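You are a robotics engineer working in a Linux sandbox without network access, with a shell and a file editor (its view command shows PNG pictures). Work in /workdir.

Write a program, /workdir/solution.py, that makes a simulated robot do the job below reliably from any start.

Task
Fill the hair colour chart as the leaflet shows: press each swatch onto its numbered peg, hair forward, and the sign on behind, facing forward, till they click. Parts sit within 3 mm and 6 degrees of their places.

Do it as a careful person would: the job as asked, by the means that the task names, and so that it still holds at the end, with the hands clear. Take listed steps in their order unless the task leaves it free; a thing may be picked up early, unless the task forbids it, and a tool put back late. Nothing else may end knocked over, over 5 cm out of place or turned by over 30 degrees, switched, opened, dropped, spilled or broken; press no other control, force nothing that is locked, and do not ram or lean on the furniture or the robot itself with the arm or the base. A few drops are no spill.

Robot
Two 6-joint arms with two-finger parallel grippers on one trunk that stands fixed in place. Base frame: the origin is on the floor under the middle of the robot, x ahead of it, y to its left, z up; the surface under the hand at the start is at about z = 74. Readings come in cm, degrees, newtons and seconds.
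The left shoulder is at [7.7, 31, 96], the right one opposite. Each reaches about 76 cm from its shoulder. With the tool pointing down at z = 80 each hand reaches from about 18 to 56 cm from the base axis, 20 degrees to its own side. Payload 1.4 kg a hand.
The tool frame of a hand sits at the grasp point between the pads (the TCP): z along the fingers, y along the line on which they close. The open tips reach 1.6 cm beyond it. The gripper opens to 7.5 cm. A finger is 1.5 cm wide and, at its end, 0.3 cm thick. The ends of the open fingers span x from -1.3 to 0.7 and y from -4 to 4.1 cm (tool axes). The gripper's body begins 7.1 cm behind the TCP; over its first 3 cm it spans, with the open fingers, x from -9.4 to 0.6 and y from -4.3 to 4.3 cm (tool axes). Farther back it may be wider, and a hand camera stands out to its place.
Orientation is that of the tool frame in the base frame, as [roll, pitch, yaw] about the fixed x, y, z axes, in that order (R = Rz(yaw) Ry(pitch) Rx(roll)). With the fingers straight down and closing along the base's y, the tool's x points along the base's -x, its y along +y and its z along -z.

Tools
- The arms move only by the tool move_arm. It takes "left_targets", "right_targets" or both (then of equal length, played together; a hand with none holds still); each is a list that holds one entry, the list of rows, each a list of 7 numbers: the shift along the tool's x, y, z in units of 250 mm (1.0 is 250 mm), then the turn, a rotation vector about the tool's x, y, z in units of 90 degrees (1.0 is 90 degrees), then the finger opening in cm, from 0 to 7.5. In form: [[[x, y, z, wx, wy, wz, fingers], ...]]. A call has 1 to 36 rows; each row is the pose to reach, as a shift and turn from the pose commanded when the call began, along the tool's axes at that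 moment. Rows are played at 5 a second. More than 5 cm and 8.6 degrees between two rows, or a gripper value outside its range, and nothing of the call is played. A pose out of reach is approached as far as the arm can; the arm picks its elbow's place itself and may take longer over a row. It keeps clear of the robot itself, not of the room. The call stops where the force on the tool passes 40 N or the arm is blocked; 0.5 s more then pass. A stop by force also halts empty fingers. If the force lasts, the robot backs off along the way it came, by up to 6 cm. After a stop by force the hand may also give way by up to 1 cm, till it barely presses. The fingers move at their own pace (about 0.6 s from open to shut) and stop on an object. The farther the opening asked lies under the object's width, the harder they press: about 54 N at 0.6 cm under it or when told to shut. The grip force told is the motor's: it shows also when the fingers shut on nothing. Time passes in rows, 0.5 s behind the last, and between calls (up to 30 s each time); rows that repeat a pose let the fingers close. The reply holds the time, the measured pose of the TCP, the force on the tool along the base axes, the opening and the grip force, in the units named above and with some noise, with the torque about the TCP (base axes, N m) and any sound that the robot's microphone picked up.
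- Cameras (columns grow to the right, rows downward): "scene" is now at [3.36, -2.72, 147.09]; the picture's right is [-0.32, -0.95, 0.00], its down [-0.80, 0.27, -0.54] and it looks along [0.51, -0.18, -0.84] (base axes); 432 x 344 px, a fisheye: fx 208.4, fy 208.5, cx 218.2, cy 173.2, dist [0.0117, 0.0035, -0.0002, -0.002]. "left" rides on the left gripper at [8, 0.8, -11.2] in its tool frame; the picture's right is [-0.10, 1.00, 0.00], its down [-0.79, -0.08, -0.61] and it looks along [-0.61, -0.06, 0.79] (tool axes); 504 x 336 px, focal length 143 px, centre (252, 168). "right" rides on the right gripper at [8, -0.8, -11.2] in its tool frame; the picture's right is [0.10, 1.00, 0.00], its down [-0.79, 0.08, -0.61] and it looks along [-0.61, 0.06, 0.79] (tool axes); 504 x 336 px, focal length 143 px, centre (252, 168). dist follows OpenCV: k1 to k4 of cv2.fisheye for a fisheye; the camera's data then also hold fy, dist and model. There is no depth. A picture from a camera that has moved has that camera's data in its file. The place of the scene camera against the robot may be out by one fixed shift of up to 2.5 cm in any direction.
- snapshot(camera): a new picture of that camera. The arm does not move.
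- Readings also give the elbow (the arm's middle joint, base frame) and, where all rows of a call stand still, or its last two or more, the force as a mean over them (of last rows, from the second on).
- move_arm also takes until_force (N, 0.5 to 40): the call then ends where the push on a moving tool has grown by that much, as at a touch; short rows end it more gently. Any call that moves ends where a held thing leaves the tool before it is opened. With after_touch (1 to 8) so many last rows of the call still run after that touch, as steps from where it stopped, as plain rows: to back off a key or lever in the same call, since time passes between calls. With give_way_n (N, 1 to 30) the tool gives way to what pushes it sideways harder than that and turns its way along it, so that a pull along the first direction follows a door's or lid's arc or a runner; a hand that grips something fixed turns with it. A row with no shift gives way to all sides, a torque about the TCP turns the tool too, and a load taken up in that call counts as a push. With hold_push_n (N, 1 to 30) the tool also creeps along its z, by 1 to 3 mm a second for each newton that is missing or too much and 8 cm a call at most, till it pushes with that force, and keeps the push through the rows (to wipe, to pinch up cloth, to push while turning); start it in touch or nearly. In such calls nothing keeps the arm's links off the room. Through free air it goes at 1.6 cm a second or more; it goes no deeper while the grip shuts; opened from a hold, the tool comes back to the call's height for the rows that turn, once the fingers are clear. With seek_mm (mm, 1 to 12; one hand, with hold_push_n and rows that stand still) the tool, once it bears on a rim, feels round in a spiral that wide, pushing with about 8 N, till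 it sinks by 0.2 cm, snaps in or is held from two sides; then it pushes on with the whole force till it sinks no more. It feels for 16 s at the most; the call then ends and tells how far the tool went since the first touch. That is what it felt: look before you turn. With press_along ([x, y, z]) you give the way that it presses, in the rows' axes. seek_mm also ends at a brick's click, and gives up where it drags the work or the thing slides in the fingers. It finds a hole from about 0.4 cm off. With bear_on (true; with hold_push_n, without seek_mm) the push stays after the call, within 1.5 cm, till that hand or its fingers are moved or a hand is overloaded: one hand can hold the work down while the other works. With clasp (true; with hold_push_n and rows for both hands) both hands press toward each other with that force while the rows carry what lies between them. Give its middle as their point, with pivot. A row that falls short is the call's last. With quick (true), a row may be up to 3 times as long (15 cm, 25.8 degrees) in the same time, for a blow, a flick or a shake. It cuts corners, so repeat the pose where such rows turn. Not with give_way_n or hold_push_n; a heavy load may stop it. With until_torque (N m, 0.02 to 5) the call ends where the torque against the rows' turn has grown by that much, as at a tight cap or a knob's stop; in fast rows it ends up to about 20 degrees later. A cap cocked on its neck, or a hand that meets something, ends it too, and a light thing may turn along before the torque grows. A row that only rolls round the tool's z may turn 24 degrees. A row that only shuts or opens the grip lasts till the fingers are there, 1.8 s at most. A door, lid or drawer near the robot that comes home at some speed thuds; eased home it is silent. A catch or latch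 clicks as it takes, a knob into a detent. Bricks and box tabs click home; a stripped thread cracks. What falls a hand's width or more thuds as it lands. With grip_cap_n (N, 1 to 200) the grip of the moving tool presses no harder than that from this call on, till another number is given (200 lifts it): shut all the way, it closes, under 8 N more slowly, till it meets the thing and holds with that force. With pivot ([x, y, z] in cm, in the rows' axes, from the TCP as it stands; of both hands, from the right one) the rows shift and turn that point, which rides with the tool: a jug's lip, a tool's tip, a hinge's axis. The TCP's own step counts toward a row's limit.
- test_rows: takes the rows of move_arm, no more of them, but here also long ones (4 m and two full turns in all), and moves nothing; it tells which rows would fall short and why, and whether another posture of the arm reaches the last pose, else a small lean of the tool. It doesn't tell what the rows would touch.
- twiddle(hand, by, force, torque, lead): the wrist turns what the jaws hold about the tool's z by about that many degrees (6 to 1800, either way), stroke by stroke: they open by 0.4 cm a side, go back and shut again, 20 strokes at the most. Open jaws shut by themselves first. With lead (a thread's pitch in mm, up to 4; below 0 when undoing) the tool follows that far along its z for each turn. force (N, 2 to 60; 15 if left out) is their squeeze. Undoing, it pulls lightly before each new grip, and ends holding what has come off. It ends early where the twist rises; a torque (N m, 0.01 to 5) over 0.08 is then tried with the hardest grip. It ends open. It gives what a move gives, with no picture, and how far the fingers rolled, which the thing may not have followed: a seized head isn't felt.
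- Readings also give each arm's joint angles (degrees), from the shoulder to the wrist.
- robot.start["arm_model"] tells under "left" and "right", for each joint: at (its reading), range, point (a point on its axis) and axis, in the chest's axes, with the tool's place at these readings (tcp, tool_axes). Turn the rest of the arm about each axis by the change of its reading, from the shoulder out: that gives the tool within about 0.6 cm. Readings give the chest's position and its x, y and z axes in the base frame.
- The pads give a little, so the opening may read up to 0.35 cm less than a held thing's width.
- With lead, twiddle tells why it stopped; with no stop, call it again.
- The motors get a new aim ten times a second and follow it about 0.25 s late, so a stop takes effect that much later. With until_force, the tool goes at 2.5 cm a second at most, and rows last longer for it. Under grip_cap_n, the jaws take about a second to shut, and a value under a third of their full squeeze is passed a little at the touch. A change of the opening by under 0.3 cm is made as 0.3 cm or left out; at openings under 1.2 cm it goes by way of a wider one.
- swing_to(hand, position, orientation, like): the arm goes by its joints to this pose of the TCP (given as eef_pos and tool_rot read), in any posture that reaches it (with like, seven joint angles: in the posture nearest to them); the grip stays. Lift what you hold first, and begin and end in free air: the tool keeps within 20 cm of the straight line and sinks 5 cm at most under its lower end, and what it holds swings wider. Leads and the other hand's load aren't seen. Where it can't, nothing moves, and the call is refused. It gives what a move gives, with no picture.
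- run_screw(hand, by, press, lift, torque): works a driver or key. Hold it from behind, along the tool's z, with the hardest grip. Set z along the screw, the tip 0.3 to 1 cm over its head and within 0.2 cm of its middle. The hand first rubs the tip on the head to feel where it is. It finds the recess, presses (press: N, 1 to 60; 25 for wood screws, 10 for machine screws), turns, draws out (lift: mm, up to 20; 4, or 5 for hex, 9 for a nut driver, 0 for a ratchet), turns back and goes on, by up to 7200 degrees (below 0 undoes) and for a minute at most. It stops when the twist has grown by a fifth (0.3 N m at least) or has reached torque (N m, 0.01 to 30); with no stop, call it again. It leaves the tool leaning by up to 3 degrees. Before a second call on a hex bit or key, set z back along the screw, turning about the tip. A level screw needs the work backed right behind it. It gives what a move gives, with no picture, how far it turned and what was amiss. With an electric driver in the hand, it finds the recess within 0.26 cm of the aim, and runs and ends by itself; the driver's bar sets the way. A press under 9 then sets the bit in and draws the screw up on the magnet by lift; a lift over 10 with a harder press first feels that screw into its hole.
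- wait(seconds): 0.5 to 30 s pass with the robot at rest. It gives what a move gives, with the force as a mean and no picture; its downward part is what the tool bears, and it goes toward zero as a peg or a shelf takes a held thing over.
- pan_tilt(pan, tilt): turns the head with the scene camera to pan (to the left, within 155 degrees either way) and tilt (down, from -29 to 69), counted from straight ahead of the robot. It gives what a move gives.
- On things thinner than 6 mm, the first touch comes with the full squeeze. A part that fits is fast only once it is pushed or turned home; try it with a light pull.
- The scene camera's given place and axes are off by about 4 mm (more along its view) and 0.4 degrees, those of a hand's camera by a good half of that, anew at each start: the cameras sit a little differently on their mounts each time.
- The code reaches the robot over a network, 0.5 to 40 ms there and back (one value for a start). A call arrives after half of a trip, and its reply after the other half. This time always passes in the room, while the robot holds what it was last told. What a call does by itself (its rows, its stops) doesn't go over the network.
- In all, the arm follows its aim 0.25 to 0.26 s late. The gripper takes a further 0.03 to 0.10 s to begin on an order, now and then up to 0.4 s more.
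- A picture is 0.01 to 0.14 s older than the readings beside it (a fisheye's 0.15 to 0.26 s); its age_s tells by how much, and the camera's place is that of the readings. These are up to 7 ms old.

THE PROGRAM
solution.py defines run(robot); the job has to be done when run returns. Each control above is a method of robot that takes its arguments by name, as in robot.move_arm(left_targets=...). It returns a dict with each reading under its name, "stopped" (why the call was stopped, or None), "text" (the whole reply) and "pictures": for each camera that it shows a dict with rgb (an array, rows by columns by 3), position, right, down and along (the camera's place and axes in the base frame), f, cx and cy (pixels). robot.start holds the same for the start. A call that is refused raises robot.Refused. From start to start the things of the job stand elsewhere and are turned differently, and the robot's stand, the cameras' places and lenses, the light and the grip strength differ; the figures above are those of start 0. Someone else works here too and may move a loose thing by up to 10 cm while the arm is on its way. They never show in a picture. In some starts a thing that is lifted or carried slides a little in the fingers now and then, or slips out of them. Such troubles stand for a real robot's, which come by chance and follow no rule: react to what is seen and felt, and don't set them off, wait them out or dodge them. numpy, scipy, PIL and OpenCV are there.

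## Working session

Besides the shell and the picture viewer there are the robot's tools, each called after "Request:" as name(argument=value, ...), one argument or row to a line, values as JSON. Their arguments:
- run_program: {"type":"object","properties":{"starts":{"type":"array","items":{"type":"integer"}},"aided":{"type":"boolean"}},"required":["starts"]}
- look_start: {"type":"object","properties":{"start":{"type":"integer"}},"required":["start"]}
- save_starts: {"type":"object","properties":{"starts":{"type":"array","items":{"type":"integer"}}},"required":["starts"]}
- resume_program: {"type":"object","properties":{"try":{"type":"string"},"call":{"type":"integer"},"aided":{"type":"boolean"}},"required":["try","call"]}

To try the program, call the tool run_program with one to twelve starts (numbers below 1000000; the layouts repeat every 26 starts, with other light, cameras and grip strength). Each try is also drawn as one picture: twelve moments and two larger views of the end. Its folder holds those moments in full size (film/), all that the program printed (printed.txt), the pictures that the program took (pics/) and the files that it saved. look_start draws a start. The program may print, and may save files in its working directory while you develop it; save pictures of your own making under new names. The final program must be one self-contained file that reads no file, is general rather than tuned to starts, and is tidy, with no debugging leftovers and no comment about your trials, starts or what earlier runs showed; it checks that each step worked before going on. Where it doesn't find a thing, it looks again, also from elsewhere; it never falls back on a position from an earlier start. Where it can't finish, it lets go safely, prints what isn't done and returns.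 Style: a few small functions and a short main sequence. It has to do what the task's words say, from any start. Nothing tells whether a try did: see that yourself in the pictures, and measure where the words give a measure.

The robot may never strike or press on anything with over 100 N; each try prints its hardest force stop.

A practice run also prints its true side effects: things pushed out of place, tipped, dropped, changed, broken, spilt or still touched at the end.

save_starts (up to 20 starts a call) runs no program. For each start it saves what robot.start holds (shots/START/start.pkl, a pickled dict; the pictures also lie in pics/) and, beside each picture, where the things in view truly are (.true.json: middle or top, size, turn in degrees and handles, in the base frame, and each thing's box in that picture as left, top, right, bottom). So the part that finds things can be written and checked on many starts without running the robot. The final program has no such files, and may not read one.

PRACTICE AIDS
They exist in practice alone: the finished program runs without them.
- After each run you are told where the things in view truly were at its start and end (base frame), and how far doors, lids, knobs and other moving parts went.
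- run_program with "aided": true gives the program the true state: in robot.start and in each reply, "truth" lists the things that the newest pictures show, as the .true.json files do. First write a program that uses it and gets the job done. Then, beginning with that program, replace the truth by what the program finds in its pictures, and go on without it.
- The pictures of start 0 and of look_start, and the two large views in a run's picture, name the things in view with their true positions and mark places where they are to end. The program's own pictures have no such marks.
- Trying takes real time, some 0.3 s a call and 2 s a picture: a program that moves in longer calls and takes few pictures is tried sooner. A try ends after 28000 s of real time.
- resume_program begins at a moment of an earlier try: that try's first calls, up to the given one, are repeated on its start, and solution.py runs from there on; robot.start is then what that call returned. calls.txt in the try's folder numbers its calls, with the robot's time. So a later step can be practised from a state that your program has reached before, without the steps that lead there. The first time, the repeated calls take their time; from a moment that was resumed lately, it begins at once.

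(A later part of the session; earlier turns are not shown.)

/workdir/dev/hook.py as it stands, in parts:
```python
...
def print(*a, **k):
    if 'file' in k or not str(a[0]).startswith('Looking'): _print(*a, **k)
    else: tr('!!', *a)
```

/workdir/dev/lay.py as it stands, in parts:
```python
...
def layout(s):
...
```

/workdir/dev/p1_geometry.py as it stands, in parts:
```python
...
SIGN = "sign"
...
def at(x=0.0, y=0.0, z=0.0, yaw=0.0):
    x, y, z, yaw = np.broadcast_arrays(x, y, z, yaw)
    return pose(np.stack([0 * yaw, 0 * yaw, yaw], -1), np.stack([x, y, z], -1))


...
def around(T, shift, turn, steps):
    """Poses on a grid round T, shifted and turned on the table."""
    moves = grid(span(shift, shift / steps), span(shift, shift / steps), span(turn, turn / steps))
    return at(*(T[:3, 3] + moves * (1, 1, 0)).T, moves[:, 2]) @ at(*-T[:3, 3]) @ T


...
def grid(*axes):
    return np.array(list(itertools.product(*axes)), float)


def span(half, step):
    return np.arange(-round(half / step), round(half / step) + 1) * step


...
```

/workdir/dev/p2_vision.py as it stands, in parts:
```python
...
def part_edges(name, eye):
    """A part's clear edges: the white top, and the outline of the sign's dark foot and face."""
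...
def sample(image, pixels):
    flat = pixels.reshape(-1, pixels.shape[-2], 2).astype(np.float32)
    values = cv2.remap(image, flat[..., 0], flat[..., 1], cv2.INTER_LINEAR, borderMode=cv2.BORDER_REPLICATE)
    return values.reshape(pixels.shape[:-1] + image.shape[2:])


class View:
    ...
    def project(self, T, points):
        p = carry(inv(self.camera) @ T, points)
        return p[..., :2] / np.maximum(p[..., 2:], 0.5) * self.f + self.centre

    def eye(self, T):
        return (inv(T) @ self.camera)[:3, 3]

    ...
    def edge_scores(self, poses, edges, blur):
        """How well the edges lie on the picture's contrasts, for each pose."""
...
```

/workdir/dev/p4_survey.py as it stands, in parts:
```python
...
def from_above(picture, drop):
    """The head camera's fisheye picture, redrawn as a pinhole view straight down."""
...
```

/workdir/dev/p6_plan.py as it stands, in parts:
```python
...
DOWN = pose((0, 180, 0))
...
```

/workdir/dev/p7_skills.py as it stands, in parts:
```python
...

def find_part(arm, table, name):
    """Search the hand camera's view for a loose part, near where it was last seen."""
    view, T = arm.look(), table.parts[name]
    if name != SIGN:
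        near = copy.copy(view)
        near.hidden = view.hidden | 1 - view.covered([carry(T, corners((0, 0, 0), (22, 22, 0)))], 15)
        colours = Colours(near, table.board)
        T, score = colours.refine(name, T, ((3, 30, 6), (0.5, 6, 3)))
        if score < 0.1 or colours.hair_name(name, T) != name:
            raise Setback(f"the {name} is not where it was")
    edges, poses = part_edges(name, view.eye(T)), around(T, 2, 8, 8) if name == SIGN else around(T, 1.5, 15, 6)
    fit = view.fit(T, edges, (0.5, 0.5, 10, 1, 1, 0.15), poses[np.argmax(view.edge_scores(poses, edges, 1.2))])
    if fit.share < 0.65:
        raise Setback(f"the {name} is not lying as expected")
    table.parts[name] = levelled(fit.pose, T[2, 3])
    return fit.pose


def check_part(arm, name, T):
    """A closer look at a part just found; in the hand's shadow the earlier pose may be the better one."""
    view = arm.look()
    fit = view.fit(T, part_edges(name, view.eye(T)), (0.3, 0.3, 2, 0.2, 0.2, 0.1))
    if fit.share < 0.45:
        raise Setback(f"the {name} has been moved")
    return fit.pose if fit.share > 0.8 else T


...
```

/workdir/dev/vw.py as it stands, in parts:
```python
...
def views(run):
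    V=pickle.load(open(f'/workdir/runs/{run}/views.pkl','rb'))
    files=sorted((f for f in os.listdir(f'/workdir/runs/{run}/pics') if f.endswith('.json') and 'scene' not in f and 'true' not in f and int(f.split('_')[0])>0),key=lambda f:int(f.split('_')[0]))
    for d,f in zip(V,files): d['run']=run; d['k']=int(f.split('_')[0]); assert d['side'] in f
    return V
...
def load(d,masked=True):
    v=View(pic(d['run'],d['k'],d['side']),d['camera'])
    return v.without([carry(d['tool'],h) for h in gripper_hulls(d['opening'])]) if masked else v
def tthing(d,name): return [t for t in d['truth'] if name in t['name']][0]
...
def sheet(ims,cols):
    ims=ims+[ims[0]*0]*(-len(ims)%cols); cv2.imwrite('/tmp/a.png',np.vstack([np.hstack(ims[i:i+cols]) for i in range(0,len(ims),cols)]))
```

View /tmp/a.png

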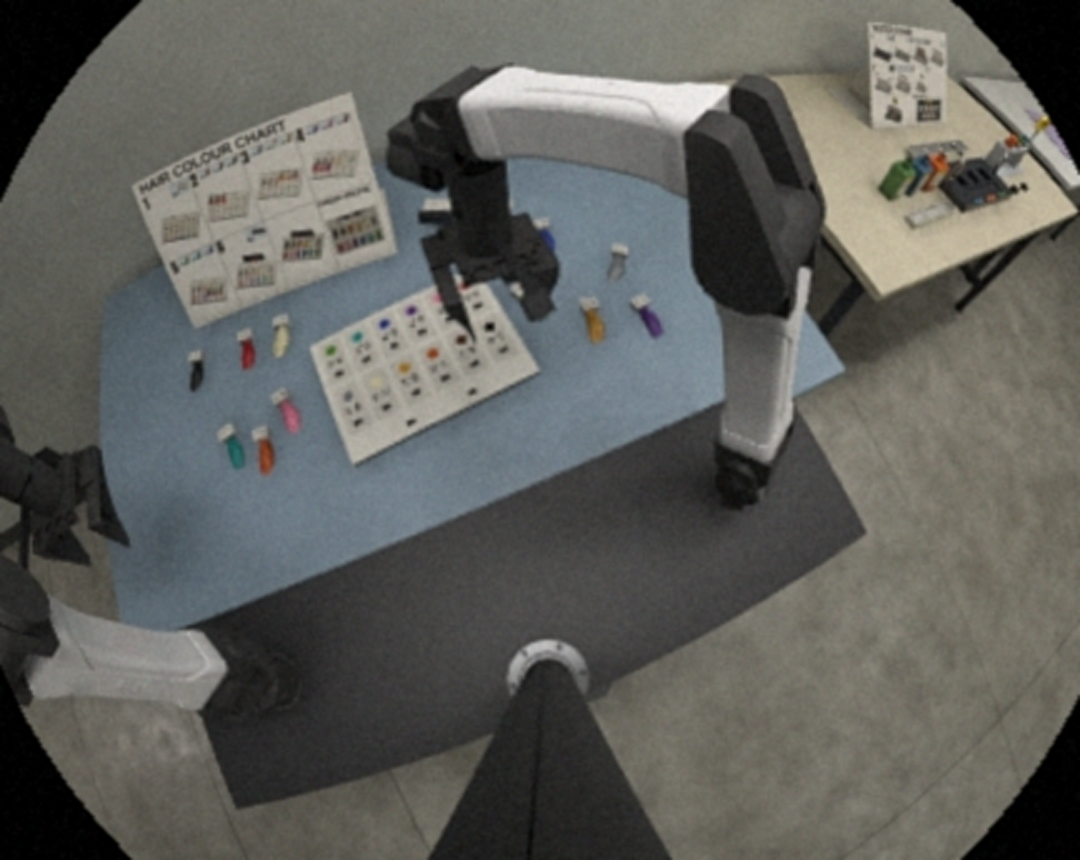

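Request:
save_starts(
  starts=[33,59],
)

```text
shots/33: start.pkl, pics/000_scene.true.json, pics/000_right.true.json, pics/000_left.true.json
shots/59: start.pkl, pics/000_scene.true.json, pics/000_right.true.json, pics/000_left.true.json
```

```bash
cd /workdir/dev; python3 - <<'EOF'
from lay import *
import pickle
for s in (7,33,59):
    L=layout(s); st=pickle.load(open(f'/workdir/shots/{s}/start.pkl','rb')); print(s,L.get('sign_t'),st['right_eef_pos'])
print([(s,layout(s)['sign_t']['centre'][:2],layout(s)['sign_t']['yaw']) for s in range(26)])
ims=[cv2.imread(f'/workdir/shots/{s}/pics/000_right.png')[::-1,::-1] for s in (7,33)]
cv2.imwrite('/tmp/a.png',cv2.resize(np.hstack(ims),None,fx=1.5,fy=1.5,interpolation=cv2.INTER_CUBIC))
EOF
```

```text
7 {'name': 'hair colour sign', 'centre': [72.2, -18.0, 74.8], 'size': [17.0, 2.2, 6.8], 'yaw': 60.0, 'tilt': 100, 'foot_top_z': [73.2, 76.5], 'box': [86, 231, 137, 248]} [31.72, -10.72, 96.01]
33 {'name': 'hair colour sign', 'centre': [72.2, -18.0, 74.8], 'size': [17.0, 2.2, 6.8], 'yaw': 60.0, 'tilt': 100, 'foot_top_z': [73.2, 76.5], 'box': [97, 218, 144, 236]} [26.14, -46.28, 100.37]
59 {'name': 'hair colour sign', 'centre': [72.2, -18.0, 74.8], 'size': [17.0, 2.2, 6.8], 'yaw': 60.0, 'tilt': 100, 'foot_top_z': [73.2, 76.5], 'box': [130, 213, 157, 228]} [26.28, -46.54, 95.94]
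[(0, [74.6, -33.9], -99.0), (1, [67.5, -32.0], -107.0), (2, [79.1, -22.3], -76.0), (3, [71.7, -20.6], -107.0), (4, [66.5, -27.6], -91.0), (5, [73.5, -18.6], -103.0), (6, [73.2, -19.7], -61.0), (7, [72.2, -18.0], 60.0), (8, [67.6, -24.1], -96.0), (9, [65.7, -32.1], -82.0), (10, [64.9, -16.7], -93.0), (11, [76.4, -24.7], -69.0), (12, [67.6, -17.9], -83.0), (13, [72.0, -22.2], -91.0), (14, [65.7, -26.9], -91.0), (15, [74.0, -20.7], -70.0), (16, [71.8, -21.8], -84.0), (17, [68.3, -27.4], -111.0), (18, [70.1, -23.7], -86.0), (19, [70.5, -17.9], -121.0), (20, [72.9, -17.7], -94.0), (21, [77.5, -14.1], -105.0), (22, [69.2, -14.4], -94.0), (23, [71.9, -17.3], -108.0), (24, [73.3, -26.8], -80.0), (25, [65.6, -28.3], -86.0)]
```

View /tmp/a.png

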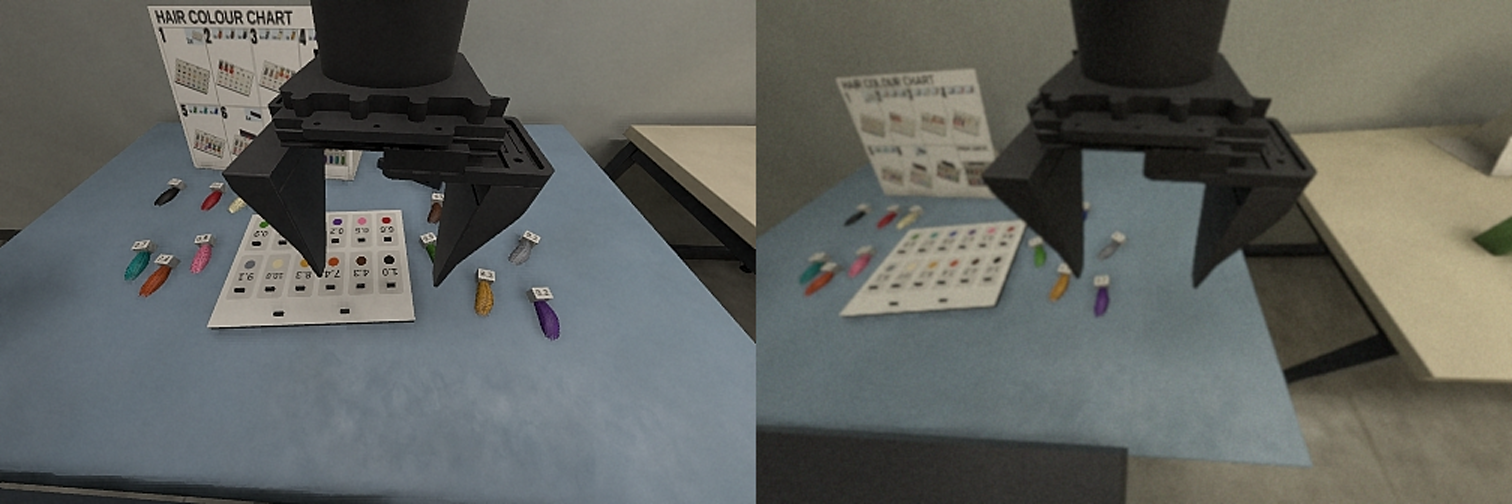

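```bash
cd /workdir/dev; cat vw.py; cat t_sv.py; python3 - <<'EOF'
import cv2,numpy as np
ims=[]
for s,b in ((7,None),(33,None),(59,None)):
    import json
    for cam in ('scene','right'):
        t=[t for t in json.load(open(f'/workdir/shots/{s}/pics/000_{cam}.true.json'))['things'] if 'sign' in t['name']]
        if not t: continue
        l,tp,r,bt=t[0]['box']; cx,cy=(l+r)//2,(tp+bt)//2
        im=cv2.imread(f'/workdir/shots/{s}/pics/000_{cam}.png'); c=cv2.resize(im[cy-30:cy+30,cx-40:cx+40],None,fx=6,fy=6,interpolation=cv2.INTER_CUBIC)
        ims.append(c if cam=='scene' else c[::-1,::-1])
while len(ims)%3: ims.append(ims[0]*0)
cv2.imwrite('/tmp/b.png',np.vstack([np.hstack(ims[i:i+3]) for i in range(0,len(ims),3)]))
EOF
```

```text
"""dev: load views of a run"""
from lay import *
import pickle,os
exec(''.join(open('/workdir/dev/'+f).read() for f in('p3_arm.py','p4_survey.py','p5_table.py','p6_plan.py','p7_skills.py')))
from PIL import Image
np.set_printoptions(precision=2, suppress=True, linewidth=190)
def views(run):
    V=pickle.load(open(f'/workdir/runs/{run}/views.pkl','rb'))
    files=sorted((f for f in os.listdir(f'/workdir/runs/{run}/pics') if f.endswith('.json') and 'scene' not in f and 'true' not in f and int(f.split('_')[0])>0),key=lambda f:int(f.split('_')[0]))
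    for d,f in zip(V,files): d['run']=run; d['k']=int(f.split('_')[0]); assert d['side'] in f
    return V
def pic(run,n,side):
    b=f"/workdir/runs/{run}/pics/{n:03d}_{side}"; p=json.load(open(b+'.json')); p['rgb']=np.array(Image.open(b+'.png').convert('RGB')); return p
def load(d,masked=True):
    v=View(pic(d['run'],d['k'],d['side']),d['camera'])
    return v.without([carry(d['tool'],h) for h in gripper_hulls(d['opening'])]) if masked else v
def tthing(d,name): return [t for t in d['truth'] if name in t['name']][0]
def tpose(d,name):
    t=tthing(d,name); return at(*t['centre'],t['yaw'])@(at(0,0,.3) if name=='board' else at(0,0,-3.4) if name=='sign' else at(0,2.82,-.9))
def crop(v,T,edges,half=40,k=4,text='',centre=(0,0,.9),gain=1.):
    c=np.round(v.project(T,[centre])[0]).astype(int); im=cv2.getRectSubPix(np.clip(v.rgb*gain,0,255).astype(np.uint8),(2*half+1,)*2,tuple(map(float,c))); im=cv2.resize(im,None,fx=k,fy=k,interpolation=cv2.INTER_CUBIC)
    for T2,E,col in edges:
        px=v.project(T2,E[:,:3])
        for p,s in zip(px,v.shows(px)): cv2.circle(im,tuple(map(int,(p-c+half+.5)*k)),1,col if s else (0,0,255),-1)
    im=np.ascontiguousarray(im[::-1,::-1,::-1]); cv2.putText(im,text,(2,12),0,.4,(0,255,255)); return im
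def sheet(ims,cols):
    ims=ims+[ims[0]*0]*(-len(ims)%cols); cv2.imwrite('/tmp/a.png',np.vstack([np.hstack(ims[i:i+cols]) for i in range(0,len(ims),cols)]))
from lay import *
import pickle,time
exec(''.join(open(f).read() for f in('p3_arm.py','p4_survey.py','p5_table.py')))
np.set_printoptions(precision=2, suppress=True, linewidth=190); ims=[]
for s in map(int,sys.argv[1:]):
    pic=pickle.load(open(f'../shots/{s}/start.pkl','rb'))['pictures']['scene']; L=layout(s); t=time.time(); tb=Table(); tb.survey(pic,list(PLACES))
    W=L['board']@inv(tb.board); bad=[(n,np.round(gap(W@tb.parts[n],L[n])).tolist()) if n in tb.parts else n for n in PLACES if n not in tb.parts or not np.less(gap(W@tb.parts[n],L[n]),(1,15)).all()]
    print(s,round(time.time()-t,1),bad)
    im=from_above(pic,0).rgb.astype(np.uint8); h=tb.heights(); im[cv2.Canny(np.uint8(h>74.5)*255,50,100)>0]=(255,255,0); im[tb.foreign]//=2; ims.append(im[...,::-1])
cv2.imwrite('/tmp/a.png',np.vstack([np.hstack(ims[i:i+3]) for i in range(0,9,3)]))Traceback (most recent call last):
  File "<stdin>", line 8, in <module>
KeyError: 'box'
```

View /tmp/b.png

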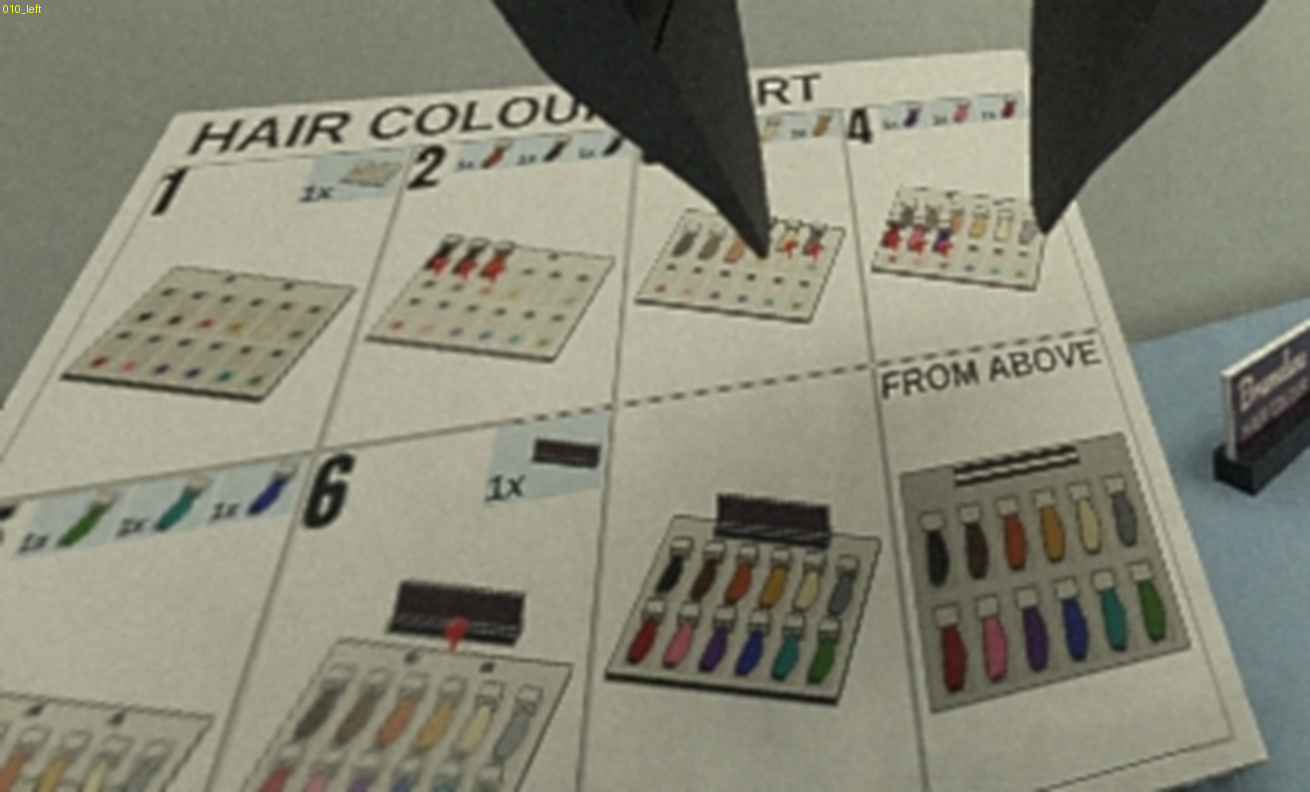

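```bash
cd /workdir/dev; python3 - <<'EOF'
from vw import *
ims=[]
for s in (7,33,59):
    p=pickle.load(open(f'../shots/{s}/start.pkl','rb'))['pictures']['scene']; v=from_above(p,0)
    c=v.project(np.eye(4),[(72.2,-18,75)])[0].astype(int); im=v.rgb[max(c[1]-70,0):c[1]+70,c[0]-70:c[0]+70].astype(np.uint8)
    ims.append(cv2.resize(im,(480,480),interpolation=cv2.INTER_CUBIC)[...,::-1])
sheet(ims,3)
EOF
```

```text
(no output)
```

View /tmp/a.png

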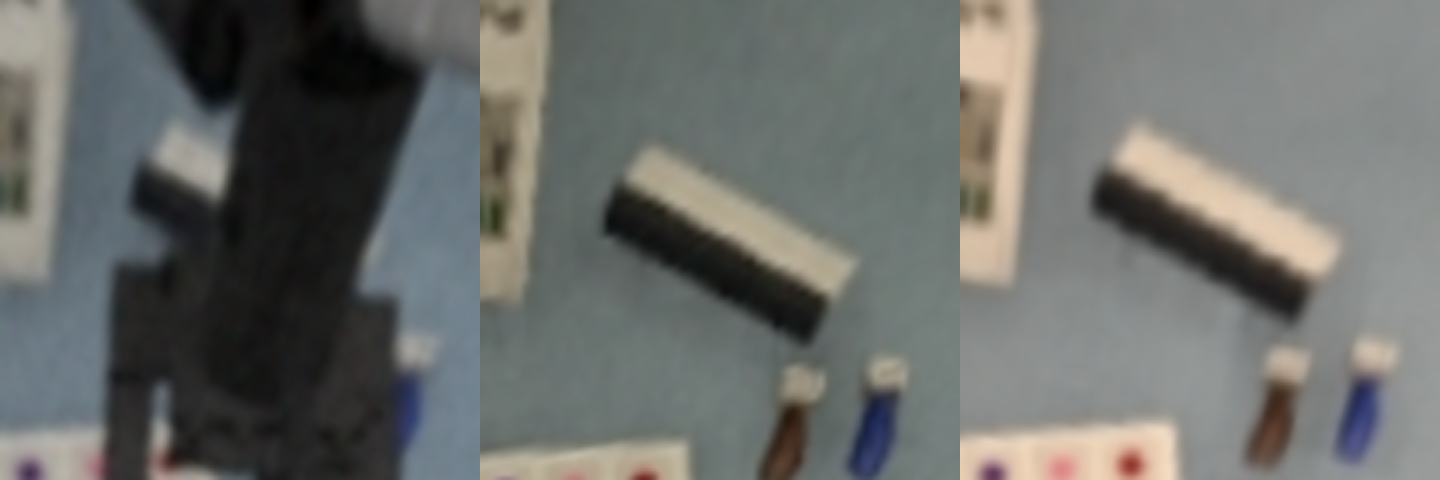

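```bash
cd /workdir/dev
cat > t12.py <<'EOF'
from vw import *
import glob
D=[]
for f in sorted(glob.glob('/workdir/runs/02[03]_*/views.pkl')):
    run=f.split('/')[3]; prev=None
    for d in views(run):
        if d['by'] in('find_part','check_part') and d['name']!=SIGN:
            v=load(d); T=d['parts'][d['name']]; E=part_edges(d['name'],v.eye(T)); 
            if d['by']=='find_part':
                P=around(T,1.5,15,6); T=P[np.argmax(v.edge_scores(P,E,1.2))]
            fit=v.fit(T,E,(0.5,0.5,10,1,1,0.15))
            if fit.share<.8: continue
            pts=grid(span(.8,.1),span(1.2,.1),[1.8])[:,[1,0,2]].reshape(17,25,3)
            D.append((run,d['n'],d['by'],d['name'],tthing(d,d['name'])['tilt'],sample(v.grey,v.project(fit.pose,pts.reshape(-1,3)).reshape(17,25,2))))
pickle.dump(D,open('/tmp/faces.pkl','wb'))
up=[x for x in D if x[4]<30]; dn=[x for x in D if x[4]>150]; print(len(up),len(dn))
rng=np.random.default_rng(0); ims=[]
for x in [up[i] for i in rng.choice(len(up),44)]+dn[:11]:
    im=cv2.resize(np.uint8(np.clip(x[5]/x[5].max()*255,0,255))[::-1],None,fx=5,fy=5,interpolation=cv2.INTER_NEAREST); ims.append(np.dstack([im]*3))
sheet(ims,11)
EOF
python3 t12.py
```

```text
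452 11
```

View /tmp/a.png

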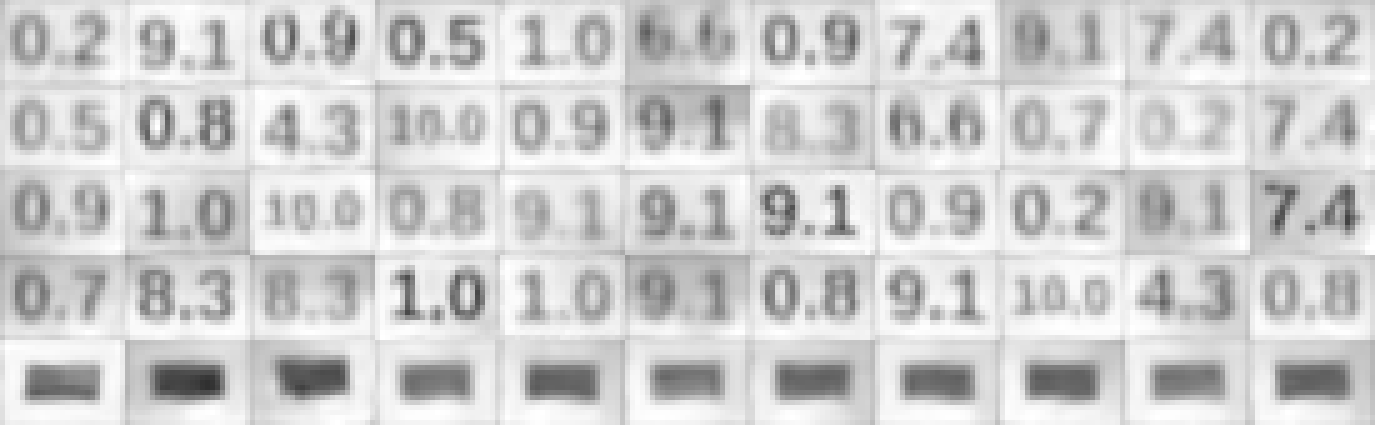

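```bash
cd /workdir/dev; python3 - <<'EOF'
import pickle,numpy as np
D=pickle.load(open('/tmp/faces.pkl','rb'))
y,x=np.meshgrid(np.arange(-8,9)*.1,np.arange(-12,13)*.1,indexing='ij'); m=(abs(x)<1.05)&(abs(y)<.65); slot=((abs(x)<.75)&(abs(y)<.35))[m]
c=lambda f:-np.corrcoef(f[m],slot)[0,1]
up=sorted((round(c(d[5]),2),d[3]) for d in D if d[4]<30); print(up[-10:],up[len(up)//2]); print(sorted(round(c(d[5]),2) for d in D if d[4]>150))
EOF
```

```text
[(np.float64(0.58), 'platinum'), (np.float64(0.58), 'platinum'), (np.float64(0.59), 'platinum'), (np.float64(0.59), 'platinum'), (np.float64(0.59), 'platinum'), (np.float64(0.6), 'platinum'), (np.float64(0.61), 'platinum'), (np.float64(0.62), 'platinum'), (np.float64(0.62), 'platinum'), (np.float64(0.63), 'platinum')] (np.float64(0.26), 'black')
[np.float64(0.78), np.float64(0.88), np.float64(0.89), np.float64(0.89), np.float64(0.9), np.float64(0.9), np.float64(0.9), np.float64(0.91), np.float64(0.91), np.float64(0.91), np.float64(0.95)]
```

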